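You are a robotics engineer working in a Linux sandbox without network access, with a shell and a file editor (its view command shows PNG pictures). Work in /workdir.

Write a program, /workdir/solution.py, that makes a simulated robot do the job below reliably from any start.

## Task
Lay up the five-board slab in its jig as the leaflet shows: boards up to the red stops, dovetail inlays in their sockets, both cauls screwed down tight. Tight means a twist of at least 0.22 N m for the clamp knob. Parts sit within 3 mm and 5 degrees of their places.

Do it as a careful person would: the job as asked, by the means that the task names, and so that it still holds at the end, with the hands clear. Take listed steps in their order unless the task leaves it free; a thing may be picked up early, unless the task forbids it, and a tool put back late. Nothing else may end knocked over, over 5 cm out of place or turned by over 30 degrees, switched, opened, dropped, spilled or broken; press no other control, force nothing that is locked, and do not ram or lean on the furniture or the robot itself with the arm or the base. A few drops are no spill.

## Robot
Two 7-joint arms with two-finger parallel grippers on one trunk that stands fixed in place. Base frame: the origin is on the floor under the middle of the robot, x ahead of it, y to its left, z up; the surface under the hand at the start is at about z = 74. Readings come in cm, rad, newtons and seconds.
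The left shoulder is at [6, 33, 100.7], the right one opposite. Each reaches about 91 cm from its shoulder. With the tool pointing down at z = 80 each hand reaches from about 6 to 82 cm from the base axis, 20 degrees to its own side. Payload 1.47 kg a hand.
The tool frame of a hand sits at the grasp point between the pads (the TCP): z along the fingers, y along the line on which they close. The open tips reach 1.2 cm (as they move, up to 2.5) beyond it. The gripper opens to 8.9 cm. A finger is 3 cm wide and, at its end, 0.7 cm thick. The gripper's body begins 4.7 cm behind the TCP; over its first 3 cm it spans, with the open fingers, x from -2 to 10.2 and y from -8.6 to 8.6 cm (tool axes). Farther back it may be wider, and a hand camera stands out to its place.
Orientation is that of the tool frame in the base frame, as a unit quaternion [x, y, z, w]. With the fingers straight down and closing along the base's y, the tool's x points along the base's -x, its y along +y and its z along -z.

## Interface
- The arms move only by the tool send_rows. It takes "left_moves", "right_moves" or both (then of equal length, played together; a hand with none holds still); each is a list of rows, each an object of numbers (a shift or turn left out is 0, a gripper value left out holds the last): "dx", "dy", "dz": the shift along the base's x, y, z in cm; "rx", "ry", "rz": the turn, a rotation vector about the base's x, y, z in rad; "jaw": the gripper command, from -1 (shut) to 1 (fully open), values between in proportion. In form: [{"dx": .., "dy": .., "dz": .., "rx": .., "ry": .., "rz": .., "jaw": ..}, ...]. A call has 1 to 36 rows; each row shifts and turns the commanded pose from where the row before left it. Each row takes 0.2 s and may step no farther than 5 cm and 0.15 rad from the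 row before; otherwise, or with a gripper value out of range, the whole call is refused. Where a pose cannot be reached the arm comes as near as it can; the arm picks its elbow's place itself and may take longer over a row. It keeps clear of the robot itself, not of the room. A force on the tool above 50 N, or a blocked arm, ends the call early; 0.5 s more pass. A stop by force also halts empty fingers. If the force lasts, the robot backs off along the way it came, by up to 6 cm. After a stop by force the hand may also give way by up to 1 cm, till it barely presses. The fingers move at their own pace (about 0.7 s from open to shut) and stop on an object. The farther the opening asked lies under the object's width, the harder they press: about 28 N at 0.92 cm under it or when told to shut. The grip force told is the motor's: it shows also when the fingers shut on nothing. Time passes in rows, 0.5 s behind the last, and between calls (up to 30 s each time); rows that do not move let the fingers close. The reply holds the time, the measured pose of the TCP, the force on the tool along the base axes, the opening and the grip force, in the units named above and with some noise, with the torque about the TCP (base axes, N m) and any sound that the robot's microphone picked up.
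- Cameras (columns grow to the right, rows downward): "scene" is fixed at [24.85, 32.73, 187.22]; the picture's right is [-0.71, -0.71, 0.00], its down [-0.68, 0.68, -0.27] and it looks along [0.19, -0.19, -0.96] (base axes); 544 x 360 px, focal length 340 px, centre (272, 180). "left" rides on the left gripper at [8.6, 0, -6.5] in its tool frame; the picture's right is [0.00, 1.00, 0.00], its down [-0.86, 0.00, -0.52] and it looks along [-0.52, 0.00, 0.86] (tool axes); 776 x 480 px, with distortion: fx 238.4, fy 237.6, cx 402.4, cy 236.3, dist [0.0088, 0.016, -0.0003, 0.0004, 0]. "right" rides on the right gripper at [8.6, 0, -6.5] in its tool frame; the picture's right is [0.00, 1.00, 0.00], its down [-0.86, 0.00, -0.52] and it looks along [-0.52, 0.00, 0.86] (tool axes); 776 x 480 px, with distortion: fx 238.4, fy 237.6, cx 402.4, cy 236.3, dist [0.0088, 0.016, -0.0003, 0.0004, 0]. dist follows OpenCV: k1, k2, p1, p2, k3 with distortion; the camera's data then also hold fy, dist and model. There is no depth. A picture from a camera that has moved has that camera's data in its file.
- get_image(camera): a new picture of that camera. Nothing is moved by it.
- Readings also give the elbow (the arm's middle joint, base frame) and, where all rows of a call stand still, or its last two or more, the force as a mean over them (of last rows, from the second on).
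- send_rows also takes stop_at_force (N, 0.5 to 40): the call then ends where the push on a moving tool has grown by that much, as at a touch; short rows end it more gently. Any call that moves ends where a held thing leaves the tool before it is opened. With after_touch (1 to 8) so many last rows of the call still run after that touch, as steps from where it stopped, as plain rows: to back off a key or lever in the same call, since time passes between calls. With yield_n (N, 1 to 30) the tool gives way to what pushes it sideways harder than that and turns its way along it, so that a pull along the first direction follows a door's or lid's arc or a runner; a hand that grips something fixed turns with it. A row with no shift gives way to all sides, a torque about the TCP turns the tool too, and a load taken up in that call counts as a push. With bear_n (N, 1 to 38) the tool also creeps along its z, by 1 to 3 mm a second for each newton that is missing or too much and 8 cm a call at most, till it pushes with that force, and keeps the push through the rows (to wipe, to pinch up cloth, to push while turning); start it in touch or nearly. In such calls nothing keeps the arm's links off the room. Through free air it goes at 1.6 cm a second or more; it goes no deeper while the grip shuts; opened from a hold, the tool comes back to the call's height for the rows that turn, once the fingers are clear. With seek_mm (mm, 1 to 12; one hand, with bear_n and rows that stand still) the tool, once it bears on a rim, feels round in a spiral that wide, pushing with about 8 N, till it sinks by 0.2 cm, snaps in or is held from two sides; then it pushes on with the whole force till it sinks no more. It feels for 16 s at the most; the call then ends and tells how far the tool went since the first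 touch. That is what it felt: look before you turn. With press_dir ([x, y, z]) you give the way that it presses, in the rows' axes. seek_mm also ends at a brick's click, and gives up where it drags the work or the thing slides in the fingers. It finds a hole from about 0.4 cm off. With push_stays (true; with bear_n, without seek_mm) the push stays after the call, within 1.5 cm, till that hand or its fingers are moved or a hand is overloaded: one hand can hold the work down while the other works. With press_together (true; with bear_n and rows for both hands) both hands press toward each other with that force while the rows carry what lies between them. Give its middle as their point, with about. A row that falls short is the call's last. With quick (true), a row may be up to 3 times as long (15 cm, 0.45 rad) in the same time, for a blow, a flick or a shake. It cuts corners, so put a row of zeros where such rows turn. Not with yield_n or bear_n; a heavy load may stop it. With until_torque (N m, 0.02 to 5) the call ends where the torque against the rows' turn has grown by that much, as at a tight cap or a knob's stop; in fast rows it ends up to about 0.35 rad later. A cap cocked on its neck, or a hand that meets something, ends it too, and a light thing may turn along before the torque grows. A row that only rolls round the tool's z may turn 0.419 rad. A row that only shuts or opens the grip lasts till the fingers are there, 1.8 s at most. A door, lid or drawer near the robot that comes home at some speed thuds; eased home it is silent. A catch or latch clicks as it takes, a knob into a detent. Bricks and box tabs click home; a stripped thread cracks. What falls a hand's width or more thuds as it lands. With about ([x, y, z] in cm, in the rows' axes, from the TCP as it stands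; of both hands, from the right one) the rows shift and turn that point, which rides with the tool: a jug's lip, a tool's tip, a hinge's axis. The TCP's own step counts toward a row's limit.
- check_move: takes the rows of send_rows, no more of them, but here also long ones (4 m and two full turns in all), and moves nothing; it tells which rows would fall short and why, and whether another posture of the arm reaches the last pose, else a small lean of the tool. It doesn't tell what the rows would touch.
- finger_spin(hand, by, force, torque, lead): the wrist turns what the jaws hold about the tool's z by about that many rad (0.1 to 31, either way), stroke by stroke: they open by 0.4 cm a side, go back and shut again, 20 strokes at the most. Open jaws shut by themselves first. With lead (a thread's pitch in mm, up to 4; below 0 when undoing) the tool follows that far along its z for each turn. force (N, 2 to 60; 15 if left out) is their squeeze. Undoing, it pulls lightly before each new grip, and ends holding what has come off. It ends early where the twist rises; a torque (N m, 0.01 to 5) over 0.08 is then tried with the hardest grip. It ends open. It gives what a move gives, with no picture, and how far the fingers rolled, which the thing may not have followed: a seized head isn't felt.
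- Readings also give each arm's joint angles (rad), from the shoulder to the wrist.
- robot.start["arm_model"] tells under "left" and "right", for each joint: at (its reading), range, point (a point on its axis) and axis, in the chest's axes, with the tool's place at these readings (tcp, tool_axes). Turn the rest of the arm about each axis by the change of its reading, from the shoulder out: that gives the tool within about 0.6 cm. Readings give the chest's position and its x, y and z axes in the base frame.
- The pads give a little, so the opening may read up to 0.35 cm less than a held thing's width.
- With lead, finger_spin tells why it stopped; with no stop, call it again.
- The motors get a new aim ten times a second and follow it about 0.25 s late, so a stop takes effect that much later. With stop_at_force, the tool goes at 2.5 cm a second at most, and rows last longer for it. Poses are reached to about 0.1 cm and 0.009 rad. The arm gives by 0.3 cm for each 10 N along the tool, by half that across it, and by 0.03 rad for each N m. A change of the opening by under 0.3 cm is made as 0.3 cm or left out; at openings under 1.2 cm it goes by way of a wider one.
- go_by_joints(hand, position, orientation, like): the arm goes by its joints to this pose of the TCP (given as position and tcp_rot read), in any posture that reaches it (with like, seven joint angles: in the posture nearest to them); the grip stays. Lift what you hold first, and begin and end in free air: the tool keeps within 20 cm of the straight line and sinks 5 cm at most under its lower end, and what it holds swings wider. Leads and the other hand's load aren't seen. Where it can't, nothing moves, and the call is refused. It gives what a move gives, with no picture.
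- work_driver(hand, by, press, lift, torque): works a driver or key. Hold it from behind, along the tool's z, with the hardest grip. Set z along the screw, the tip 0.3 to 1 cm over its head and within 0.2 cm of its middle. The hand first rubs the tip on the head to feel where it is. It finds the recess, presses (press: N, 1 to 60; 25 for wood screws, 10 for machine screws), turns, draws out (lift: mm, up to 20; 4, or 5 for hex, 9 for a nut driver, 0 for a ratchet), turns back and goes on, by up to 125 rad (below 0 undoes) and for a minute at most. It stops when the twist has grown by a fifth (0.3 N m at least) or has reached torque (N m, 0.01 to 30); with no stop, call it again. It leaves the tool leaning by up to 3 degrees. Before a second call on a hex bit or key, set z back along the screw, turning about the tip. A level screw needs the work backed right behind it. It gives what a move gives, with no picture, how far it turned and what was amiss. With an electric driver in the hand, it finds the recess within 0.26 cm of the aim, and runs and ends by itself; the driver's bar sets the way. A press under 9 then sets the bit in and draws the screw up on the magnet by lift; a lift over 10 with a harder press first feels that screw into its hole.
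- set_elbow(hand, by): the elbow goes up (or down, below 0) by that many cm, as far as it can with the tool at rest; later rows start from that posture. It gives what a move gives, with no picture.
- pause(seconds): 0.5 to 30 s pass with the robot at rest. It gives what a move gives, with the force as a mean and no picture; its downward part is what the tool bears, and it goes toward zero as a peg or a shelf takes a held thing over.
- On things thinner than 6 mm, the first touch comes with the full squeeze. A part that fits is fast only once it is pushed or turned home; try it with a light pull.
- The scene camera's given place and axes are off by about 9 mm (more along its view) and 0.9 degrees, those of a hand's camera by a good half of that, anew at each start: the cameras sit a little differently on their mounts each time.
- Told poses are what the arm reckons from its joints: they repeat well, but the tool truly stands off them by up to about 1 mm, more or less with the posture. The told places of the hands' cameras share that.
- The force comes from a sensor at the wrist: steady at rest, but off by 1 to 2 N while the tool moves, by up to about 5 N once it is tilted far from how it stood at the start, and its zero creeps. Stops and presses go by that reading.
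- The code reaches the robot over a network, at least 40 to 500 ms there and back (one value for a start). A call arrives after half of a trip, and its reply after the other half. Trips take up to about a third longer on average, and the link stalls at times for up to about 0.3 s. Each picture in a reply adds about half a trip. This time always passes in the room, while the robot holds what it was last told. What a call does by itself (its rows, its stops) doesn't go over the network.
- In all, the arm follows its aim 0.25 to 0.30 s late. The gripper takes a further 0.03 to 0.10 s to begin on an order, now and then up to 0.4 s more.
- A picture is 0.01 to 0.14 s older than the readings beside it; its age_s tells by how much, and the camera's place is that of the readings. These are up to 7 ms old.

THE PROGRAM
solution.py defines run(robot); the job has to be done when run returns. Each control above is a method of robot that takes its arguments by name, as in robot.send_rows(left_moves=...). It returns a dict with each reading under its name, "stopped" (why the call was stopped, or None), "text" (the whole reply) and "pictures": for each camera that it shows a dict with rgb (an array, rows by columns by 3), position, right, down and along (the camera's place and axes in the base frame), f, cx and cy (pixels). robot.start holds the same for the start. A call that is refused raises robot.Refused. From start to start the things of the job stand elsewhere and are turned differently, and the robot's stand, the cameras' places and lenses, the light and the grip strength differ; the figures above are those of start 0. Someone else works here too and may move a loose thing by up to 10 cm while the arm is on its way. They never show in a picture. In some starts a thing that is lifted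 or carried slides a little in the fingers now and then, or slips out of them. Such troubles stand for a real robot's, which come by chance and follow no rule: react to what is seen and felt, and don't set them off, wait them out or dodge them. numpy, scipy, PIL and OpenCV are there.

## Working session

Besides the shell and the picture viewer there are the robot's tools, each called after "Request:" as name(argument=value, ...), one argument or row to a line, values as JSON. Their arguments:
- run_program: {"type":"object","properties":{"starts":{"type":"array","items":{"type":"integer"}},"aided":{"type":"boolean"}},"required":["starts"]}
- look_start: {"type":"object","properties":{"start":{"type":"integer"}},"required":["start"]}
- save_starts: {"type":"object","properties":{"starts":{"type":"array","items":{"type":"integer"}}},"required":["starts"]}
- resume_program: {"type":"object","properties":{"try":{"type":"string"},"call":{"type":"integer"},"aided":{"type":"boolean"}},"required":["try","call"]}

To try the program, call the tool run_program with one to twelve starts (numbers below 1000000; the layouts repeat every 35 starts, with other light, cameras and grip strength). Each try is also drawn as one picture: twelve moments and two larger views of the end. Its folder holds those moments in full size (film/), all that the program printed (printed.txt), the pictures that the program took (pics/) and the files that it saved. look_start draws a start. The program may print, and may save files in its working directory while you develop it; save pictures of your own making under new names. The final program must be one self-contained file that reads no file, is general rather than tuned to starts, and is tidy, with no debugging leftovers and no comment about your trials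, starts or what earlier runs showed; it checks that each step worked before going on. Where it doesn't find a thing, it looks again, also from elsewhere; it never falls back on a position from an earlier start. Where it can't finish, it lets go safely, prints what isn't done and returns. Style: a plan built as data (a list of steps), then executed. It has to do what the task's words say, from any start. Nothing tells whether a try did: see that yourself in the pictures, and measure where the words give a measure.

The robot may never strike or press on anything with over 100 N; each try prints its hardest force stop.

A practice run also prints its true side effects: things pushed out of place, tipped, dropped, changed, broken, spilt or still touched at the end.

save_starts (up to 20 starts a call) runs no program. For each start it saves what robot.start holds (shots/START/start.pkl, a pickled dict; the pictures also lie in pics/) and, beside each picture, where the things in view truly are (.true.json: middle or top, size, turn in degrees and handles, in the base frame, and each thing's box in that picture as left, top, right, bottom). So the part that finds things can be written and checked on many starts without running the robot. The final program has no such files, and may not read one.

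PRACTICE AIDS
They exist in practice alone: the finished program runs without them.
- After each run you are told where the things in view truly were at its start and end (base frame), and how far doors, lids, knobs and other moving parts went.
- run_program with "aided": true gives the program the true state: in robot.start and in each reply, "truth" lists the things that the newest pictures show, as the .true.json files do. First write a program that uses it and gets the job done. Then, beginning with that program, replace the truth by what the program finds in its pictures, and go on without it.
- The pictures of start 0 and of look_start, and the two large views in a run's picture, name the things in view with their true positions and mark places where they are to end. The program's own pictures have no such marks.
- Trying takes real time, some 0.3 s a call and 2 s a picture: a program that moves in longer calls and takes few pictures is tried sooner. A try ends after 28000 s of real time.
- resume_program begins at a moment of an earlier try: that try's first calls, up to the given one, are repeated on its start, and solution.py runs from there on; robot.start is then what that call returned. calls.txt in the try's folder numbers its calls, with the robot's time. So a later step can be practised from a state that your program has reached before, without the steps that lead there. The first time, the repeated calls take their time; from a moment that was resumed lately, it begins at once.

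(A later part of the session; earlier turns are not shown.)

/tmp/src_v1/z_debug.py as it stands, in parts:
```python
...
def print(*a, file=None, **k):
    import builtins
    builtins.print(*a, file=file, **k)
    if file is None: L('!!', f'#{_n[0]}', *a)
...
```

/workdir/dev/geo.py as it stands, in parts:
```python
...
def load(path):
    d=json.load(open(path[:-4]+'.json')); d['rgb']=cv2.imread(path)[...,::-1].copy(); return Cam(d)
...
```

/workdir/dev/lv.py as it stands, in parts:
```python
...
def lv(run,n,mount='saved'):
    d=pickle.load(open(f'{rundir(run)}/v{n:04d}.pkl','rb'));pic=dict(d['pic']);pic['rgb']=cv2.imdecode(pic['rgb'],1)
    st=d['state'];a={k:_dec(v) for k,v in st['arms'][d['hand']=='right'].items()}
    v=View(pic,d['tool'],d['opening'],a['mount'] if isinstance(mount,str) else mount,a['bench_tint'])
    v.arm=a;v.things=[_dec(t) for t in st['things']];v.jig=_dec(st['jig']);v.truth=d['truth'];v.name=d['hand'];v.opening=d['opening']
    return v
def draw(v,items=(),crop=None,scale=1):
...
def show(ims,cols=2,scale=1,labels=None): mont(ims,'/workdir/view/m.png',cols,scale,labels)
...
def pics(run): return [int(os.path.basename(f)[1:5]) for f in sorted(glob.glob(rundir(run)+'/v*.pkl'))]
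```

```bash
cd /workdir && sed -n 1,260p dev/src/e_job.py
```

```text
# ---------------------------------------------------------------- the work


def board_place(index):
    return pose_at(STOP_X - (index + 0.5) * BOARD_WIDTH, FENCE_Y - BOARD_LENGTH / 2, RAIL_TOP)


class Joiner:
    """The skills that the plan's steps call on."""

    def __init__(self, robot):
        self.link = Link(robot)
        self.arms = [Arm(self.link, name) for name in SHOULDERS]
        self.left, self.right = self.arms
        self.bench = Bench()
        self.parked = set()

    # ---- getting about and looking

    def park(self, arm):
        if arm not in self.parked:
            yaw = np.clip(wrap(heading(arm.aim)), -90, 90)
            self.bench.travel(arm, tool_pose([40, arm.side * 58, self.bench.level + 28], yaw))
            self.parked.add(arm)
            arm.tidy()

    def go(self, arm, target):
        """Travel with one arm, with the other out of its way."""
        self.park(self.left if arm is self.right else self.right)
        self.parked.discard(arm)
        self.bench.travel(arm, target)

    def look(self, arms, points, yaws=None):
        """A picture of the points, by the first of the arms that can take one."""
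        for arm in arms:
            turns = yaws or sorted(range(-135, 181, 45), key=lambda yaw: abs(wrap(yaw - heading(arm.aim))))
            viewpoint = self.bench.viewpoint(arm, points, turns)
            if viewpoint is not None:
                self.go(arm, viewpoint)
                arm.jaws(MAX_OPENING)
                return arm.picture()
        raise Trouble("no camera can be brought to see the place")

    def area(self, x0, x1, y0, y1, z=0.0):
        return apply(self.bench.jig, prism(rectangle(x0, x1, y0, y1), z, z))

    def nearest_arms(self, point):
        return sorted(self.arms, key=lambda arm: np.linalg.norm(point - arm.shoulder) + 15 * (arm in self.parked))

    def find_fixtures(self):
        """Find the jig and the leaflet's stand, roughly, from high up."""
        for arm in self.arms:
            arm.bench_tint = arm.picture().bench_tint
        jig = leaflet = None
        for x, y in product((44, 36), (14, 26, 2)):
            self.go(self.left, tool_pose([x, y, BENCH_Z + 38], 90))
            self.left.tidy()
            view = self.left.picture()
            jig = jig or find_jig(view)
            leaflet = leaflet or find_leaflet(view, BENCH_Z)
            if jig and leaflet:
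                self.bench.jig = pose_at(*jig.pose[:2, 3], BENCH_Z, heading(jig.pose))
                self.bench.things = [Thing(JIG, self.bench.jig), Thing(LEAFLET, leaflet.pose)]
                return
        raise Trouble("the jig and its leaflet are not in sight")

    def calibrate(self, name):
        """Find a camera's true mount from pictures of the jig and a touch on its plate."""
        arm, bench, sightings = getattr(self, name), self.bench, []
        for yaw in arm.side * np.array([90, 0, -90]):
            view = self.look([arm], self.area(-11, 11, -11, 11, 2), [yaw, yaw - 20, yaw + 20, yaw - 40, yaw + 40])
            sightings.append((view, find_jig(view, bench.jig)))
        if not all(fit for _, fit in sightings):
            raise Trouble("the jig is not clear in the pictures")
        touch = bench.jig @ tips_at(-7, 3 * arm.side, PLATE_TOP, 3.0, -90 * arm.side)
        arm.jaws(3.0)
        self.go(arm, raised(touch, 2 * HOVER))
        arm.move(raised(touch, 2))
        if not arm.feel(raised(touch, -2), 3, 0.15):
            raise Trouble("the jig's plate was not felt")
        arm.follow([raised(arm.aim, -0.1)])
        level = arm.tool[2, 3] - tip_reach(arm.opening) - PLATE_TOP
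        arm.move(raised(touch, 2 * HOVER))
        mount, jig, misfit = solve_mount(sightings, level)
        if misfit > 2.5:
            raise Trouble("the pictures of the jig do not agree")
        arm.mount, bench.jig = mount, jig
        bench.things[0].pose = jig

    def survey(self, kinds=tuple(STOCK)):
        """Look the bench over, from more and more places, till all parts of these kinds are accounted for."""
        areas = [(-18, 28, 16, 46), (-18, 28, -44, -14), (-18, 28, -60, -34), (-18, 28, 30, 58), (-22, 26, -16, 16),
                 (14, 32, 0, 30), (14, 32, -34, -6), (10, 32, -56, -30), (14, 34, 24, 52),
                 (-20, 4, -38, -14), (-20, 4, -58, -34), (-20, 4, 16, 44), (-6, 16, -44, -16), (-6, 16, 18, 46)]
        for area in areas:
            missing = [kind for kind in kinds if sum(thing.kind is kind for thing in self.bench.things) < STOCK[kind]]
            if not missing:
                return
            points = self.area(*area)
            middle = points.mean(axis=0)
            self.bench.observe(self.look(self.nearest_arms(middle), points), middle, 34)

    def look_closely(self, arm, thing, yaw):
        """Look at a thing and its neighbours, and tell whether it still lies where it was."""
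        before = thing.pose
        view = self.look([arm], apply(thing.pose, thing.kind.shape.corners), [yaw + turn for turn in (0, 30, -30, 60, -60, 90, -90, 180)])
        self.bench.observe(view, before[:3, 3], 16)
        return thing in self.bench.things and distance(before, thing.pose) < 0.7

    # ---- taking and carrying

    def pick(self, arm, thing, grip):
        target = thing.pose @ grip.tool
        opening = self.bench.opening_for(target, grip.width, thing, (2.0, 1.3, 0.8, 0.6))
        if not opening:
            raise Trouble(f"no room for the fingers at the {thing.kind.name}")
        arm.jaws(opening)
        self.go(arm, raised(target, HOVER))
        if arm.feel(target, 5, 0.45) and distance(arm.tool, target) > 0.3:
            raise Trouble(f"the fingers met something above the {thing.kind.name}")
        arm.jaws(0)
        if arm.opening < 0.6 or (grip.exact and abs(arm.opening - grip.width + 0.1) > 0.4):
            raise Trouble(f"the fingers missed the {thing.kind.name}")
        offset = twist_between(inverse(grip.tool), inverse(arm.tool) @ thing.pose)
        arm.load, arm.load_pose = thing, twisted(inverse(grip.tool), offset * [1, 0, 1, 0, 1, 0])
        self.bench.things.remove(thing)
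        arm.move(raised(target, HOVER), pace=1.5)

    def inspect_load(self, arm):
        """Measure how the part sits in the fingers now, and return the picture."""
        view, kind, tool = arm.picture(), arm.load.kind, arm.tool
        if kind.small:
            spans, slack = [search_span(y=0.1, z=0.9)], [0.005, 0.005, 0.3, 0.001, 0.001, 0.001]
        else:
            spans = [search_span(x=0.6 * wide, y=0.2, z=0.5 * wide, pitch=5 * wide) for wide in (0.4, 1, 2)]
            slack = [0.5, 0.1, 0.3, 0.015, 0.15, 0.015]
        fits = [fit_edges([view], kind.shape, tool @ arm.load_pose, span, np.array(slack), axes=tool[:3, :3]) for span in spans]
        best = max(fits, key=lambda fit: fit.support + 0.04 * (fit is fits[0]))
        if best.support < 0.3:
            raise Trouble(f"the {kind.name} is not clear in the fingers")
        slide = twist_between(arm.load_pose, inverse(tool) @ best.pose)
        arm.load_pose = twisted(arm.load_pose, slide * ([0, 0, slide[2] > 0.2, 0, 0, 0] if kind.small else [1, 0, 1, 0, 1, 0]))
        return view

    def carry(self, arm, pose):
        """Bring the load to a pose in free air, whatever it does in the fingers; return the last picture."""
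        for _ in range(4):
            self.go(arm, pose @ inverse(arm.load_pose))
            view = self.inspect_load(arm)
            error = twist_between(arm.tool @ arm.load_pose, pose)
            if np.linalg.norm(error[:3]) < 0.5 and np.linalg.norm(error[3:]) < 0.05:
                return view
        raise Trouble(f"the {arm.load.kind.name} keeps moving in the fingers")

    def release(self, arm, spare=0.9):
        thing, arm.load = arm.load, None
        thing.pose = arm.tool @ arm.load_pose
        self.bench.things.append(thing)
        arm.jaws(arm.opening + spare)
        arm.move(raised(arm.aim, HOVER), pace=2)
        return thing

    def set_down(self, arm, pose):
        self.carry(arm, raised(pose, HOVER if pose[2, 3] < self.bench.level + 2 else 3.2))
        target = pose @ inverse(arm.load_pose)
        arm.feel(raised(target, -0.3), 4)
        if arm.tool[2, 3] - target[2, 3] > 0.5:
            raise Trouble(f"the {arm.load.kind.name} met something on its way down")
        return self.release(arm)

    def drag_nearer(self, thing):
        """Hook the finger tips behind a long part that is too far to grip, and draw it toward the robot."""
        across = 0 if thing.kind in BOARD_KINDS else 90
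        for pull, tilt, along, arm, side in product((11, 7, 4), (10, 20, 30, 38, 45, 50), (0, 3, -3), self.arms, (0, 180)):
            frame, slope = thing.pose @ pose_at(yaw=across + side), np.radians(tilt)
            behind = min(thing.kind.size[:2]) / 2 + 0.7 + np.tan(slope) + 1.5 * np.cos(slope)
            hook = frame @ tips_at(behind, along, 1.0 + 1.5 * np.sin(slope), 7.0, 0, tilt)
            drawn = -pull * frame[:3, 0]
            if (drawn[0] < 0 and all(np.isfinite(arm.strain(tool)) for tool in (hook, raised(hook, HOVER), shifted(hook, drawn)))
                    and all(self.bench.hand_clearance(shifted(hook, share * drawn), 7.0, thing) > 0.5 for share in (0, 0.5, 1))
                    and all(self.bench.clearance(apply(thing.pose, thing.kind.shape.points) + share * drawn, ignore=thing) > 0.3 + 1.5 * (share == 1)
                            for share in (0.3, 0.6, 1))):
                if self.look_closely(arm, thing, heading(hook)):
                    arm.jaws(7.0)
                    self.go(arm, raised(hook, HOVER))
                    if not arm.feel(hook, 5):
                        arm.feel(shifted(hook, drawn), 12, 0.5)
                        thing.pose = shifted(thing.pose, drawn * max(0, distance(arm.tool, hook) - 0.8) / pull)
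                    arm.move(raised(arm.aim, HOVER))
                return True
        return False

    def fetch(self, kind, place):
        """Take a loose part of the kind in a grip that can bring it to the place; return the arm and the goal."""
        bench = self.bench
        goals = [place @ pose_at(yaw=turn) for turn in np.arange(0, 360, kind.period)]
        for _ in range(12):
            if not bench.loose(kind):
                self.survey([kind])
            things = sorted(bench.loose(kind), key=lambda thing: thing.failures + distance(thing.pose, place) / 100)
            if not things:
                raise Trouble(f"no {kind.name} is in sight")
            direct = [(thing, bench.transfer(self.arms, thing, thing.pose, goals, True)) for thing in things]
            direct = sorted(((thing, plan) for thing, plan in direct if plan), key=lambda pair: pair[1][0] + 2 * pair[0].failures)
            relayed = ((thing, bench.relay(self.arms, thing, goals)) for thing in things)
            thing, plan = next((pair for pair in direct or relayed if pair[1]), (None, None))
            if not plan:
                if kind.small or not any(self.drag_nearer(thing) for thing in things):
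                    raise Trouble(f"no way to grip the {kind.name}")
                continue
            _, arm, grip, goal = plan
            if self.look_closely(arm, thing, heading(thing.pose @ grip.tool)):
                thing.failures += 1
                self.pick(arm, thing, grip)
                thing.failures -= 1
                if direct:
                    return arm, goal
                self.set_down(arm, goal)
        raise Trouble(f"the {kind.name} could not be brought into a good grip")

    # ---- boards

    def push(self, x, y, direction, travel):
        """Push the boards from a point of their outline (jig frame) along x or y till they are held by the jig."""
        jig, opening = self.bench.jig, 6.0
        back = np.multiply(direction, [2.2, opening / 2 + 1.9, 0])
        way = jig[:3, :3] @ np.array(direction, float)
        for tilt, arm in product((0, 10, 20), sorted(self.arms, key=lambda arm: arm in self.parked)):
            start = jig @ tips_at(x - back[0], y - back[1], 2.4, opening, 0, tilt)
            end = shifted(start, way * (travel + 1.8))
            if all(np.isfinite(arm.strain(tool)) for tool in (raised(start, HOVER), start, end)):
                if distance(arm.aim, start) > 5 or abs((arm.aim[:3, 3] - start[:3, 3]) @ way) > 0.5:
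                    arm.move(raised(arm.aim, max(0, start[2, 3] + HOVER - arm.aim[2, 3])))
                    arm.jaws(opening)
                    self.go(arm, raised(start, HOVER))
                if arm.feel(start, 5, 0.5):
                    raise Trouble("the fingers met something beside the boards")
                held = arm.feel(end, 6, 0.2)
                arm.move(shifted(arm.aim, -1.2 * way), pace=1)
                if not held:
                    raise Trouble("the boards were not felt at the stops")
                return arm
        raise Trouble("the boards are out of reach")

    def measure_boards(self, view, count):
        """Where the first so many boards lie, each in the frame of its place."""
        bench = self.bench
        jig = fit_edges([view], JIG.shape, bench.jig, search_span(0.3, 0.3, yaw=0.5), others=bench.others(bench.things[0])).pose
        errors = []
        for index, kind in enumerate(BOARD_KINDS[:count]):
            board = next(thing for thing in bench.things if thing.kind is kind)
            fit = fit_edges([view], kind.shape, jig @ board_place(index), search_span(0.6, 0.9, yaw=1.5), others=bench.others(board))
            if fit.support < 0.5:
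                raise Trouble(f"the {kind.name} is not seen in its place")
            errors.append(inverse(jig @ board_place(index)) @ fit.pose)
            board.pose = bench.jig @ board_place(index) @ errors[-1]
        return errors

    def look_at_slab(self):
        points = self.area(-10, 12, -13, 14, SLAB_TOP)
```

```bash
cd /workdir && sed -n 261,490p dev/src/e_job.py; cat dev/src/z_debug.py
```

```text
        return self.look(self.nearest_arms(points.mean(axis=0)), points)

    def lay_board(self, index):
        """Set a board on the rails with room for the fingers, then slide it up to the stops."""
        place, room = board_place(index), 2.1
        arm, goal = self.fetch(BOARD_KINDS[index], self.bench.jig @ place @ pose_at(-room, -0.5))
        board = self.set_down(arm, goal)
        self.push(place[0, 3] - room - BOARD_WIDTH / 2, 0, (1, 0, 0), room)
        board.pose = self.bench.jig @ place @ pose_at(0, -0.5)
        error = self.measure_boards(self.look_at_slab(), index + 1)[-1]
        if abs(error[0, 3]) > 0.3:
            raise Trouble("the board is not up to the stops")
        board.placed = True

    def square_boards(self):
        """Push every board against the fence, and all of them against the stops."""
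        for index in range(len(BOARDS)):
            self.push(board_place(index)[0, 3], FENCE_Y - BOARD_LENGTH - 0.6, (0, 1, 0), 0.6)
        self.push(STOP_X - len(BOARDS) * BOARD_WIDTH - 0.3, 0, (1, 0, 0), 0.3)
        errors = np.array([error[:2, 3] for error in self.measure_boards(self.look_at_slab(), len(BOARDS))])
        if abs(errors).max() > 0.2 or abs(np.diff(errors[:, 1])).max() > 0.07:
            raise Trouble("the boards are not flush")

    # ---- inlays

    def take_aim(self, arm, over):
        """Hold the load over its place, drawn back for the camera to look down on that; return the picture and what may hide it."""
        tool = over @ inverse(arm.load_pose)
        shifts = [-back * tool[:3, 0] * [1, 1, 0] for back in ((6, 3, 0) if arm.load.kind.small else (0,))]
        shift = next((shift for shift in shifts if np.isfinite(arm.strain(shifted(tool, shift)))), shifts[-1])
        view = self.carry(arm, shifted(over, shift))
        load = Thing(arm.load.kind, arm.tool @ arm.load_pose)
        arm.move(over @ inverse(arm.load_pose))
        return view, load

    def work_in(self, arm, rim, spots, depth):
        """Lower the load from its pose at a rim till the given spots of it are under that, feeling round if it catches."""
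        for trial in range(12):
            aside = 0.2 * np.sqrt(trial / 11) * np.array([np.cos(2.4 * trial), np.sin(2.4 * trial), 0])
            tool = shifted(rim, aside) @ inverse(arm.load_pose)
            arm.move(raised(tool, 0.3), pace=1)
            arm.settle(raised(tool, 0.3), apply(arm.load_pose, spots), 0.04 * len(spots))
            arm.follow(arm.route([raised(arm.aim, tool[2, 3] - depth - arm.aim[2, 3])], 0.2))
            arm.check_load()
            if not arm.load.kind.small:
                self.inspect_load(arm)
            if rim[2, 3] - apply(arm.tool @ arm.load_pose, spots)[:, 2].max() > 0.55 * depth:
                return
            arm.move(raised(arm.aim, depth + 0.3))
        raise Trouble(f"the {arm.load.kind.name} catches and does not go in")

    def seat(self, arm, goal, newtons):
        """Press the load down into its place, let go, and see that it lies there."""
        kind = arm.load.kind
        arm.feel(raised(arm.aim, (goal @ inverse(arm.load_pose))[2, 3] - 0.9 - arm.aim[2, 3]), newtons, 0.2)
        if abs((arm.tool @ arm.load_pose)[2, 3] - goal[2, 3]) > 0.4:
            raise Trouble(f"the {kind.name} does not go home")
        thing = self.release(arm)
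        fit = fit_edges([arm.picture()], kind.shape, goal, search_span(0.6, 0.6), others=self.bench.others(thing))
        if fit.support < 0.45 or distance(fit.pose, goal) > 0.35:
            self.bench.lose(thing)
            raise Trouble(f"the {kind.name} is not seen in its place")
        thing.pose, thing.placed = goal, True

    def set_inlay(self, joint, y):
        bench = self.bench
        socket = pose_at(STOP_X - (joint + 1) * BOARD_WIDTH, y + FENCE_Y - BOARD_LENGTH / 2, SLAB_TOP - SOCKET_DEPTH)
        arm, goal = self.fetch(INLAY, bench.jig @ socket)
        view, load = self.take_aim(arm, raised(goal, SOCKET_DEPTH + 2.6))
        guesses = []
        for index in (joint, joint + 1):
            board = next(thing for thing in bench.things if thing.kind is BOARD_KINDS[index])
            place = bench.jig @ board_place(index)
            fit = fit_edges([view], board.kind.shape, place, search_span(0.4, 0.4, yaw=1), others=[*bench.others(board), load], focus=goal[:3, 3])
            if fit.support < 0.4:
                raise Trouble("the socket is not clear in the picture")
            guesses.append(fit.pose @ inverse(place) @ goal)
        goal = twisted(guesses[0], twist_between(*guesses) / 2)
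        self.work_in(arm, raised(goal, SOCKET_DEPTH), [(0, 0, 0)], 0.4)
        self.seat(arm, goal, 8)

    # ---- cauls and knobs

    def aim_at_studs(self, arm, goal):
        """Bring the load over the studs, and return its goal as this arm's camera has it."""
        bench = self.bench
        view, load = self.take_aim(arm, raised(goal, bench.level + STUD_TOP + 1.8 - goal[2, 3]))
        fit = fit_edges([view], JIG.shape, bench.jig, search_span(0.3, 0.3, yaw=0.5), others=[*bench.things[1:], load],
                        focus=goal[:3, 3] if load.kind.small else None)
        return fit.pose @ inverse(bench.jig) @ goal if fit.support > 0.4 else goal

    def fit_caul(self, y):
        arm, goal = self.fetch(CAUL, self.bench.jig @ pose_at(0, y, SLAB_TOP))
        goal = self.aim_at_studs(arm, goal)
        self.work_in(arm, raised(goal, STUD_TOP - SLAB_TOP), [(-STUD_X, 0, 0), (STUD_X, 0, 0)], 0.7)
        self.seat(arm, goal, 6)

    def start_knob(self, x, y):
        """Set a knob on its stud and run it down till it stands just over the caul."""
        arm, goal = self.fetch(KNOB, self.bench.jig @ pose_at(x, y, STUD_TOP))
        self.work_in(arm, self.aim_at_studs(arm, goal), [(0, 0, 0)], STUD_TOP - THREAD_TOP)
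        knob = self.release(arm, 1.2)
        knob.pose, knob.placed = pose_at(*knob.pose[:2, 3], self.bench.level + THREAD_TOP, heading(knob.pose)), True
        self.turn_knob(knob, 5.625 * 360, 0.4)

    def turn_knob(self, knob, most, rate):
        """Turn a knob clockwise, stroke by stroke, by an angle or till it is tight; tell whether it is."""
        arm, grip, stroke = self.bench.stroke_for(self.nearest_arms(knob.pose[:3, 3]), knob)
        self.go(arm, raised(knob.pose @ grip.tool, HOVER))
        arm.jaws(KNOB_WIDTH + 1.2)
        tight = False
        while most > 0 and not tight:
            start, centre, angle = knob.pose @ grip.tool, knob.pose[:3, 3], min(stroke, most)
            arm.move(start, pace=1.5)
            idle = arm.twist(centre)
            arm.jaws(0)
            if abs(arm.opening - KNOB_WIDTH) > 0.35:
                self.bench.lose(knob)
                raise Trouble("the knob is not on its stud")
            if arm.turn(-angle, centre, rate, until_torque=0.2):
                for _ in range(12):
                    arm.turn(-0.7, centre, rate)
                    tight = arm.twist(centre) - idle > TIGHT
                    L('      twist %.3f' % (arm.twist(centre) - idle))
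                    if tight:
                        break
                angle = (heading(start) - heading(arm.tool) + 10) % 360 - 10
            L('   stroke %.0f' % angle, tight, [(t['centre'], t['yaw'], t['tilt']) for t in self.link.readings.get('truth', []) if 'knob' in t['name'] and np.linalg.norm(t['centre'] - centre) < 3])
            arm.jaws(KNOB_WIDTH + 1.2)
            most -= max(angle, 5)
            knob.pose = knob.pose @ pose_at(z=-THREAD_PITCH * angle / 360, yaw=-wrap(angle, 45))
            if most > 0 and not tight:
                arm.turn(angle, centre, 0.4)
        arm.move(raised(arm.aim, HOVER), pace=2)
        return tight

    def tighten(self, y):
        """Tighten a caul's two knobs by turns, since one alone would lever the caul off the slab."""
        knobs = [thing for thing in self.bench.things if thing.kind is KNOB and thing.placed
                 and abs(apply(inverse(self.bench.jig), thing.pose[:3, 3])[1] - y) < 1]
        in_a_row = 0
        for knob in knobs[::-1] * 16:
            in_a_row = in_a_row + 1 if self.turn_knob(knob, 90, 0.07) else 0
            if in_a_row == 3:
                return
        raise Trouble("the knobs do not get tight")

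    def recover(self):
        for arm in self.arms:
            if arm.load and arm.opening > 0.6 and not arm.dropped:
                places = [place for place in self.bench.resting_places(arm.load) if np.isfinite(arm.strain(place @ inverse(arm.load_pose)))
                          and self.bench.opening_for(place @ inverse(arm.load_pose), arm.opening, None)]
                arm.move(raised(arm.aim, HOVER))
                self.set_down(arm, min(places, key=lambda place: np.linalg.norm(twist_between(arm.tool @ arm.load_pose, place) * [1, 1, 1, 5, 5, 5])))
            elif arm not in self.parked:
                if arm.load:
                    arm.load.pose = arm.tool @ arm.load_pose
                    self.bench.lose(arm.load)
                arm.load, arm.dropped = None, False
                arm.jaws(arm.opening + 1.5)
                arm.move(raised(arm.aim, max(0, self.bench.level + 16 - arm.aim[2, 3])))
        while self.bench.lost:
            thing = self.bench.lost.pop()
            L('LOST', thing.kind.name, P(thing.pose))
            spot = pose_at(*thing.pose[:2, 3], self.bench.level, heading(thing.pose))
            for yaw in (-70, 0, 70):
                view = self.look(self.nearest_arms(spot[:3, 3]), apply(spot, thing.kind.shape.corners * ([4, 5, 2] if thing.kind.small else 1.1)), [yaw, yaw + 30, yaw - 30, yaw * 2])
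                self.bench.observe(view, spot[:3, 3], 16)
            L('TRUE', [(t['centre'], t['yaw'], t['tilt']) for t in self.link.readings.get('truth', []) if t['name'][-4:] == thing.kind.name[-4:] and np.linalg.norm(t['centre'][:2] - spot[:2, 3]) < 12])

    def finish(self):
        for arm in self.arms:
            self.park(arm)


# ---------------------------------------------------------------- the plan


@dataclass
class Step:
    what: str
    skill: str
    arguments: tuple = ()
    attempts: int = 6


def make_plan():
    """The leaflet's steps in their order: boards, inlays, cauls, knobs."""
    sides = {"left": RAIL_Y, "right": -RAIL_Y}
    plan = [Step("find the jig", "find_fixtures")]
    plan += [Step(f"calibrate the {name} camera", "calibrate", (name,)) for name in SHOULDERS]
    plan += [Step("find the parts", "survey")]
    plan += [Step(f"lay the {colour} board", "lay_board", (index,)) for index, colour in enumerate(BOARDS)]
    plan += [Step("push the boards up to the stops", "square_boards")]
    plan += [Step(f"set inlay {number + 1} between {BOARDS[joint]} and {BOARDS[joint + 1]}", "set_inlay", (joint, y))
             for joint, sockets in enumerate(JOINTS) for number, y in enumerate(sockets)]
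    plan += [Step("push the slab up to the stops", "square_boards")]
    plan += [Step(f"fit the {side} caul", "fit_caul", (y,)) for side, y in sides.items()]
    for side, y in sides.items():
        plan += [Step(f"run down the {end} {side} knob", "start_knob", (x, y)) for end, x in (("far", STUD_X), ("near", -STUD_X))]
        plan += [Step(f"tighten the {side} knobs", "tighten", (y,))]
    return plan + [Step("clear the hands", "finish")]


def perform(joiner, step):
    """Try a step till it has worked, and tell whether it has."""
    for _ in range(step.attempts):
        try:
            getattr(joiner, step.skill)(*step.arguments)
            return True
        except Trouble as trouble:
            print(f"{step.what}: {trouble}")
            joiner.recover()
    return False


def run(robot):
    joiner, plan = Joiner(robot), make_plan()
    for number, step in enumerate(plan):
        if not perform(joiner, step):
            print("Not done: " + "; ".join(rest.what for rest in plan[number:]))
            return
    print("The slab is laid up and clamped.")


# ======== DEV ONLY
import time as _t, pickle as _pk, base64 as _b64, zlib as _z, traceback as _tb
np.set_printoptions(suppress=True, precision=2, linewidth=200)
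_log = open('log.txt', 'w'); _n = [0]; _J = [None]; _pics = [0]; _off = [0]
def L(*a): print(*a, file=_log, flush=True)
def P(T):
    e = Rotation.from_matrix(T[:3, :3]).as_euler('ZYX', degrees=True)
    return '(%.2f %.2f %.2f|%.1f %.1f %.1f)' % (*T[:3, 3], e[0], e[1], wrap(e[2], 180) if abs(e[2]) > 135 else e[2])
_call = Link.call
def _c(self, control, **a):
    _n[0] += 1
    r = _call(self, control, **a)
    h = a.get('hand') or a.get('camera') or ('left' if 'left_moves' in a else 'right')
    if 'clock' in r:
        ex = {k: v for k, v in r.items() if not k.startswith(('left', 'right', 'chest', 'stopped ')) and k not in ('text', 'clock', 'pictures', 'truth') and v is not None}
        L(f'  #{_n[0]} t{r["clock"]} {control[:6]} {h[0]}', len(a.get(h + '_moves', [])), *[f'{k[:7]}={v}' for k, v in a.items() if not k.endswith('moves') and k not in ('hand', 'like', 'position', 'orientation', 'about')], P(getattr(_J[0], h).tool), 'F', r.get(h + '_mean force', r[h + '_force']), 'Tz', r[h + '_wrist_torque'][2], 'w', r[h + '_gripper_width'], 'q', ' '.join('%.1f' % q for q in r[h + '_joint angles']), str(ex).replace('the force on the tool changed by as much as was asked; the commanded pose now lies on the row\'s line, as far along as the tool got', 'touch') if ex else '')
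        arm = getattr(_J[0], h)
        if arm.load and r.get('truth'):
            k = arm.load.kind; c = apply(arm.tool @ arm.load_pose, [0, 0, k.size[2] / 2])
            t = min(r['truth'], key=lambda t: np.linalg.norm(t['centre'] - c)); d = (t['centre'] - c) @ arm.tool[:3, :3]
            last, _off[0] = _off[0], d
            if np.linalg.norm(d) < 6 and (np.linalg.norm(d) > 0.3 or t['tilt'] > 2) and np.linalg.norm(d - last) > 0.2: L('    TRUE load off (tool axes)', d, 'tilt', t['tilt'], 'yaw', t['yaw'], t['name'])
    elif control == 'get_image':
        _pics[0] += 1; arm = getattr(_J[0], h)
        L(f'  #{_n[0]} PIC {h}')
        pic = dict(r['pictures'][h]); pic['rgb'] = cv2.imencode('.png', pic['rgb'])[1]
        _pk.dump(dict(pic=pic, tool=arm.tool, opening=arm.opening, hand=h, state=_state(_J[0]), truth=r.get('truth')), open(f'v{_n[0]:04d}.pkl', 'wb'))
    return r
Link.call = _c
def _wrap(cls, name, fmt):
    f = getattr(cls, name) if cls else globals()[name]
    def g(*a, **k):
        r = f(*a, **k); L(' >', name, fmt(r, *a, **k)); return r
    setattr(cls, name, g) if cls else globals().__setitem__(name, g)
_fit = fit_edges
def fit_edges(view, shape, pose, *a, **k):
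    import sys
    r = _fit(view, shape, pose, *a, **k); who = sys._getframe(1).f_code.co_name
    if who not in ('measure', 'find_jig', 'find_leaflet', 'observe', '<genexpr>'):
        d = twist_between(pose, r.pose); L('    fit', who, 'seen %.2f sup %.2f' % (r.seen, r.support), d[:3], np.degrees(d[3:]).round(1))
    return r
_wrap(None, 'solve_mount', lambda r, *a: f'{P(r[0])} jig {P(r[1])} misfit {r[2]:.2f} sup {[round(float(f.support),2) for _, f in a[0]]}')
_wrap(None, 'detect', lambda r, v, k, *a: k.name + ' ' + ' '.join(P(f.pose) + '%.2f' % f.support for f in r))
_wrap(Joiner, 'inspect_load', lambda r, s, arm, *a: P(arm.load_pose))
_wrap(Joiner, 'measure_boards', lambda r, *a: ' '.join(P(e) if e is not None else 'None' for e in r))
_wrap(Joiner, 'pick', lambda r, s, arm, th, g: f'{arm.name} {th.kind.name} {P(th.pose)} grip {P(g.tool)} exact {g.exact} load {P(arm.load_pose)}')
_wrap(Joiner, 'release', lambda r, s, *a: f'{r.kind.name} in jig {P(inverse(s.bench.jig) @ r.pose)}')
_K = {k.name: k for k in [*STOCK, JIG, LEAFLET]}
def _enc(v):
    if isinstance(v, Thing): return ('T', {k: _enc(x) for k, x in vars(v).items()})
    if isinstance(v, Kind): return ('K', v.name)
    if isinstance(v, np.ndarray): return ('A', v.tolist())
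    return ('V', v)
def _dec(v):
    t, x = v
    return Thing(**{k: _dec(y) for k, y in x.items()}) if t == 'T' else _K[x] if t == 'K' else np.array(x) if t == 'A' else x
def _state(j):
    return dict(n=_n[0], jig=_enc(j.bench.jig), things=[_enc(t) for t in j.bench.things], parked=[a.name for a in j.parked],
                arms=[{k: _enc(getattr(a, k)) for k in ('aim', 'mount', 'bench_tint', 'load', 'load_pose')} for a in j.arms])
def _restore(j, s):
    _n[0] = s['n']; j.bench.jig = _dec(s['jig']); j.bench.things = [_dec(t) for t in s['things']]; j.parked = {getattr(j, n) for n in s['parked']}
    for a, d in zip(j.arms, s['arms']):
        for k, v in d.items(): setattr(a, k, _dec(v))
RESUME = None
EXPERIMENT = None
UNTIL = None
ATTEMPTS = CONTINUE = None
_perform = perform
def perform(joiner, step):
    i = [s.what for s in make_plan()].index(step.what)
    if _J[0] is None:
        _J[0] = joiner
        if RESUME: _restore(joiner, RESUME)
        if EXPERIMENT: EXPERIMENT(joiner); raise KeyboardInterrupt
    if RESUME and i < RESUME['step']: return True
    open(f'state{i}.txt', 'w').write(repr({**_state(joiner), 'step': i}))
    L(f'== STEP {i} {step.what} after call {_n[0]} cpu {_t.process_time():.0f}')
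    if UNTIL is not None and i >= UNTIL: raise KeyboardInterrupt
    if ATTEMPTS: step.attempts = ATTEMPTS
    return _perform(joiner, step) or (CONTINUE and 'inlay' in step.what)
_run = run
def print(*a, file=None, **k):
    import builtins
    builtins.print(*a, file=file, **k)
    if file is None: L('!!', f'#{_n[0]}', *a)
def run(robot):
    t = _t.time()
    try: _run(robot)
    except KeyboardInterrupt: pass
    except Exception: print(_tb.format_exc()[-700:])
    open('state_end.txt', 'w').write(repr({**_state(_J[0]), 'step': 0}))
    L('real %.0f s, cpu %.0f, pics %d' % (_t.time() - t, _t.process_time(), _pics[0]))
```

```bash
cd /workdir && ls runs | tail -30; ls runs/014_start9 | head -20; cat /tmp/a.py; cat dev/stats.py | head -20; cat dev/mont.py; ls -la --time-style=full-iso runs/014_start*/log.txt; for s in 0 2 4 6 9 13; do tail -1 runs/014_start$s/log.txt; done
```

```text
003_start9
004_start0
005_start0
006_start0
007_start0
007_start9
008_start0
009_start0
010_start0
011_start0
012_start0
013_start0
014_start0
014_start13
014_start2
014_start4
014_start6
014_start9
calls.txt
film
film.png
log.txt
pics
printed.txt
solution.py
state0.txt
state1.txt
state10.txt
state11.txt
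state12.txt
state13.txt
state14.txt
state15.txt
state16.txt
state17.txt
state18.txt
state19.txt
state2.txt
exec(open('/workdir/dev/lv.py').read())
LF=pickle.load(open('dev/lf.pkl','rb'))
def test(v,s):
    t=time.time();j=find_jig(v)
    if not j: return 'NO JIG'
    lev=pose_at(*j.pose[:2,3],74,heading(j.pose));v.set_mount(inverse(v.told)@lev@inverse(j.pose)@v.told);v.hand_margin=.9
    v.bench_tint=v.common_tints(lev[:3,3],19,[Thing(JIG,lev)])[0];l=find_leaflet(v,lev)
    _,tt=v.plan_view(lev[:3,3]+[0,0,1.2],7,1);d=np.median(tt.reshape(-1,3),0)-v.bench_tint
    return '%.2f%s %s'%(j.support,'' if .08<d[1]<.18 else ' TINT%s'%d,l and '%.0f,%.0f:%.2f'%(*l.pose[:2,3],l.support))
for s in (0,2,4,6,9,13): print(s,test(lv(f'014_start{s}',8),s),end=' | ')
v=lv('014_start4',20);print(P(find_jig(v,v.jig).pose))
for s in range(35):
    d=pickle.load(open(f'shots/{s}/start.pkl','rb'));h='left';T=pose_at(*d[h+'_position']);T[:3,:3]=Rotation.from_quat(d[h+'_tcp_rot']).as_matrix()
    print(s,test(View(d['pictures'][h],T,8.88,None,None),s),end=' | ')
r='014_start0';vs=[lv(r,n) for n in pics(r) if 206<n<221];print(len(vs))
t=time.time();f=locate(vs[:3],INLAY,vs[0].things,np.array([52.9,19.9,74]),13);print(P(f.pose),f.support,time.time()-t)
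import json,pickle,numpy as np
from collections import Counter
def truth(s):
    T={}
    for c in ['scene','left','right']:
        for t in json.load(open(f'/workdir/shots/{s}/pics/000_{c}.true.json'))['things']:
            T[(t['name'],tuple(t.get('centre',t.get('top',[]))))]=t
    return list(T.values())
if __name__=='__main__':
  names=Counter()
  for s in range(35):
    T=truth(s)
    d=pickle.load(open(f'shots/{s}/start.pkl','rb'))
    c=Counter(t['name'].split()[-1] for t in T)
    names.update((t['name'],tuple(t['size'])) for t in T)
    print(s,dict(c),'z',set(t['foot_top_z'][0] for t in T),'L',d['left_position'],'R',d['right_position'],d['chest position'], 'f',d['pictures']['left']['f'],d['pictures']['right']['f'])
    print('    ',' '.join(f"{t['name'][:5]}({t['centre'][0]:.0f},{t['centre'][1]:.0f},{t['yaw']:.0f})" for t in sorted(T,key=lambda t:t['name']) if 'board' in t['name'] or 'caul' in t['name']))
  print(names)
import sys,cv2,numpy as np
def mont(files,out,cols=3,scale=1.0,labels=None):
    ims=[cv2.imread(f) if isinstance(f,str) else f for f in files]
    ims=[cv2.resize(i,None,fx=scale,fy=scale,interpolation=cv2.INTER_CUBIC if scale>1 else cv2.INTER_AREA) for i in ims]
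    h=max(i.shape[0] for i in ims);w=max(i.shape[1] for i in ims)
    rows=(len(ims)+cols-1)//cols
    M=np.zeros((rows*h,cols*w,3),np.uint8)
    for k,i in enumerate(ims):
        if i.ndim==2: i=cv2.cvtColor(i,cv2.COLOR_GRAY2BGR)
        i=i.copy()
        if labels: cv2.putText(i,str(labels[k]),(3,14),cv2.FONT_HERSHEY_SIMPLEX,0.5,(0,255,255),1)
        M[(k//cols)*h:(k//cols)*h+i.shape[0],(k%cols)*w:(k%cols)*w+i.shape[1]]=i
    cv2.imwrite(out,M)
if __name__=='__main__':
    mont(sys.argv[4:],sys.argv[1],int(sys.argv[2]),float(sys.argv[3]),[f[-40:] for f in sys.argv[4:]])
-rw-r--r-- 1 agent agent  36613 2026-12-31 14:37:04.060242557 +0000 runs/014_start0/log.txt
-rw-r--r-- 1 agent agent   7199 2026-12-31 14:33:01.687510764 +0000 runs/014_start13/log.txt
-rw-r--r-- 1 agent agent  23107 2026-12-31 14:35:50.438510060 +0000 runs/014_start2/log.txt
-rw-r--r-- 1 agent agent   4779 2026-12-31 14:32:45.606447363 +0000 runs/014_start4/log.txt
-rw-r--r-- 1 agent agent  22734 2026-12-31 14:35:20.390508961 +0000 runs/014_start6/log.txt
-rw-r--r-- 1 agent agent 175176 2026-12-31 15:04:03.756312106 +0000 runs/014_start9/log.txt
real 302 s, cpu 13, pics 33
real 219 s, cpu 26, pics 42
real 44 s, cpu 4, pics 13
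real 189 s, cpu 14, pics 28
real 1922 s, cpu 27, pics 78
real 60 s, cpu 6, pics 24
```

View /workdir/start0/pics/000_scene.png

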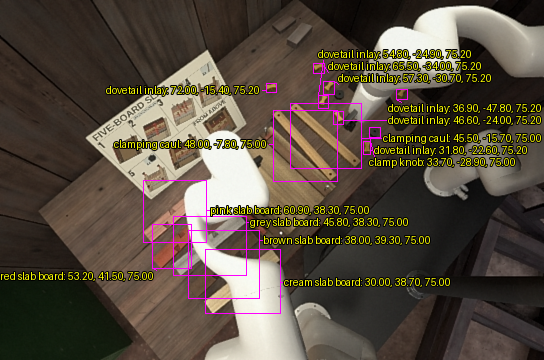

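```bash
cd /workdir && cat > /tmp/b.py <<'E'
exec(open('/workdir/dev/lv.py').read())
ims=[]
for s in (0,2,4,6,9,13):
    r=f'014_start{s}';print(s,pics(r)[:14]);ims.append(draw(lv(r,8)))
show(ims,2,0.9)
E
OMP_NUM_THREADS=1 python3 /tmp/b.py
```

```text
0 [2, 4, 8, 11, 14, 17, 27, 30, 33, 44, 49, 53, 61, 74]
2 [2, 4, 8, 11, 14, 17, 27, 30, 33, 44, 49, 53, 61, 76]
4 [2, 4, 8, 11, 14, 17, 20, 24, 27, 30, 34, 37, 40]
6 [2, 4, 8, 11, 14, 17, 27, 30, 33, 44, 49, 52, 56, 59]
9 [2, 4, 8, 11, 14, 17, 27, 30, 33, 44, 49, 52, 56, 59]
13 [2, 4, 8, 11, 14, 17, 20, 23, 26, 28, 31, 34, 37, 40]
```

View /workdir/view/m.png

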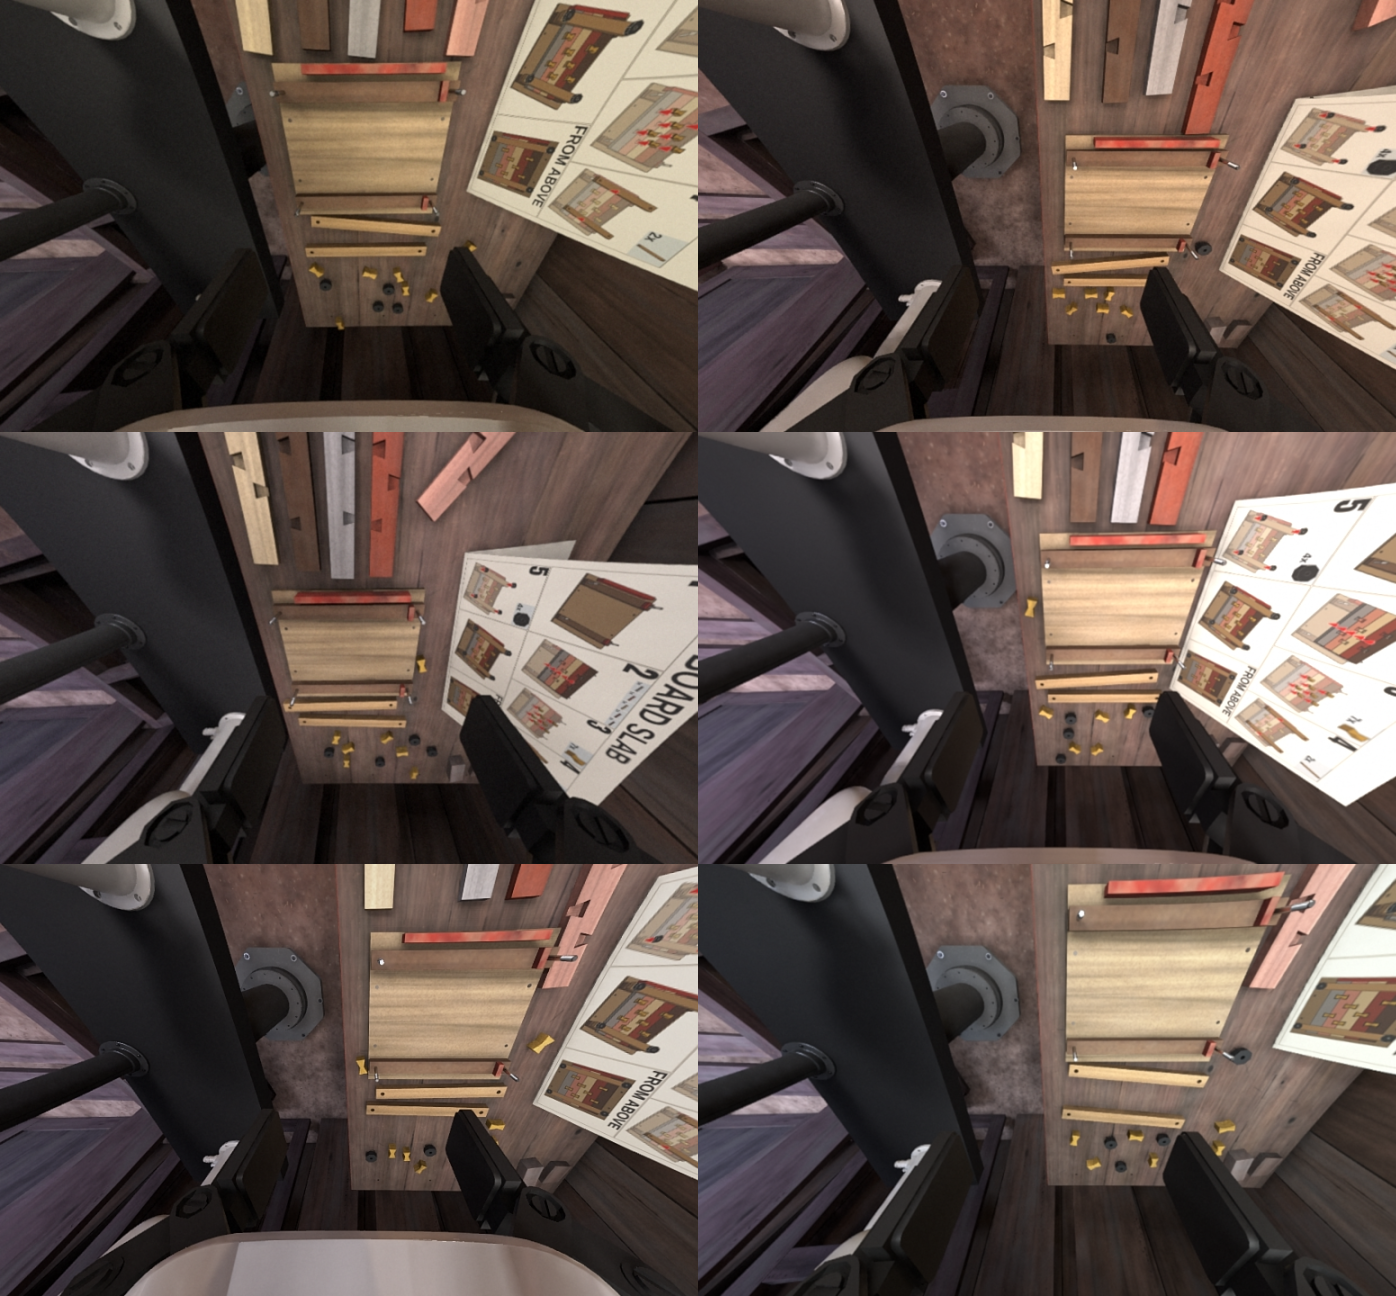

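```bash
cd /workdir && for r in 014_start9 014_start0 014_start2 014_start6 009_start0; do echo "$r: $(awk '/> pick/{printf "\n %s %s:", $4, $5} /fit (<listcomp>|inspect_load)/{if($6>m)m=$6} /> inspect_load/{printf " %s", m; m=0} /fit seat/{printf " seat%s", $6}' runs/$r/log.txt | sed 's/ ([0-9.]*:/:/' | tr -d '\n')"; done; python3 -c "
import pickle
d=pickle.load(open('shots/0/start.pkl','rb'))
m=d['arm_model']['right']
print([j['range'] for j in (m['joints'] if 'joints' in m else m)])"; grep -h '!!' runs/014_*/log.txt | cut -c1-150 | uniq | head -30
```

```text
014_start9:  brown board: 0.96 red board: 0.96 cream board: 0.94 pink board: 0.95 pink board: 0.90 grey board: 0.89 inlay: 0.53 inlay: 0.59 seat0.91 inlay: 0.67 inlay: 0.45 seat0.86 inlay: 0.70 inlay: 0.51 seat0.86 inlay: 0.57 seat0.70 inlay: 0.57 seat0.77 inlay: 0.64 seat0.72 inlay: 0.68 inlay: 0.55 seat0.65 caul: 0.83 0.88 seat0.93 caul: 0.86 0.83 seat0.91 knob: 0.82 knob: 0.72 knob: 0.88 knob: 0.62
014_start0:  brown board: 0.92 red board: 0.90 cream board: 0.91 pink board: 0.93 grey board: 0.93 inlay: inlay: 0.63
014_start2:  brown board: 0.36
014_start6:  brown board: 0.88 red board: 0.91 cream board: 0.95
009_start0:  brown board: 0.89 red board: 0.89 cream board: 0.93 pink board: 0.93 grey board: 0.92 0.93 inlay: 0.55 inlay: 0.59
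!! #206 set inlay 1 between brown and red: stopped in row 26 (left hand): the held thing left the tool; the commanded pose is now the measured one
!! #233 set inlay 1 between brown and red: the right arm fell short
!! #234 60, in run
!! #23 find the jig: the jig and its leaflet are not in sight
!! #46 find the jig: the jig and its leaflet are not in sight
!! #69 find the jig: the jig and its leaflet are not in sight
!! #70 Not done: find the jig; calibrate the left camera; calibrate the right camera; find the parts; lay the brown board; lay the red board; lay the 
!! #70 lay the brown board: the boards were not felt at the stops
!! #128 lay the brown board: no brown board is in sight
!! #179 lay the brown board: no brown board is in sight
!! #180 Not done: lay the brown board; lay the red board; lay the cream board; lay the pink board; lay the grey board; push the boards up to the stops
!! #20 calibrate the left camera: the jig is not clear in the pictures
!! #30 calibrate the left camera: the jig is not clear in the pictures
!! #40 calibrate the left camera: the jig is not clear in the pictures
!! #41 Not done: calibrate the left camera; calibrate the right camera; find the parts; lay the brown board; lay the red board; lay the cream board; l
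!! #153 lay the pink board: stopped in row 5 (left hand): the held thing left the tool; the commanded pose is now the measured one
!! #155 .what)
!! #1203 The slab is laid up and clamped.Traceback (most recent call last):
  File "<string>", line 5, in <module>
    print([j['range'] for j in (m['joints'] if 'joints' in m else m)])
           ~^^^^^^^^^
TypeError: string indices must be integers, not 'str'
```

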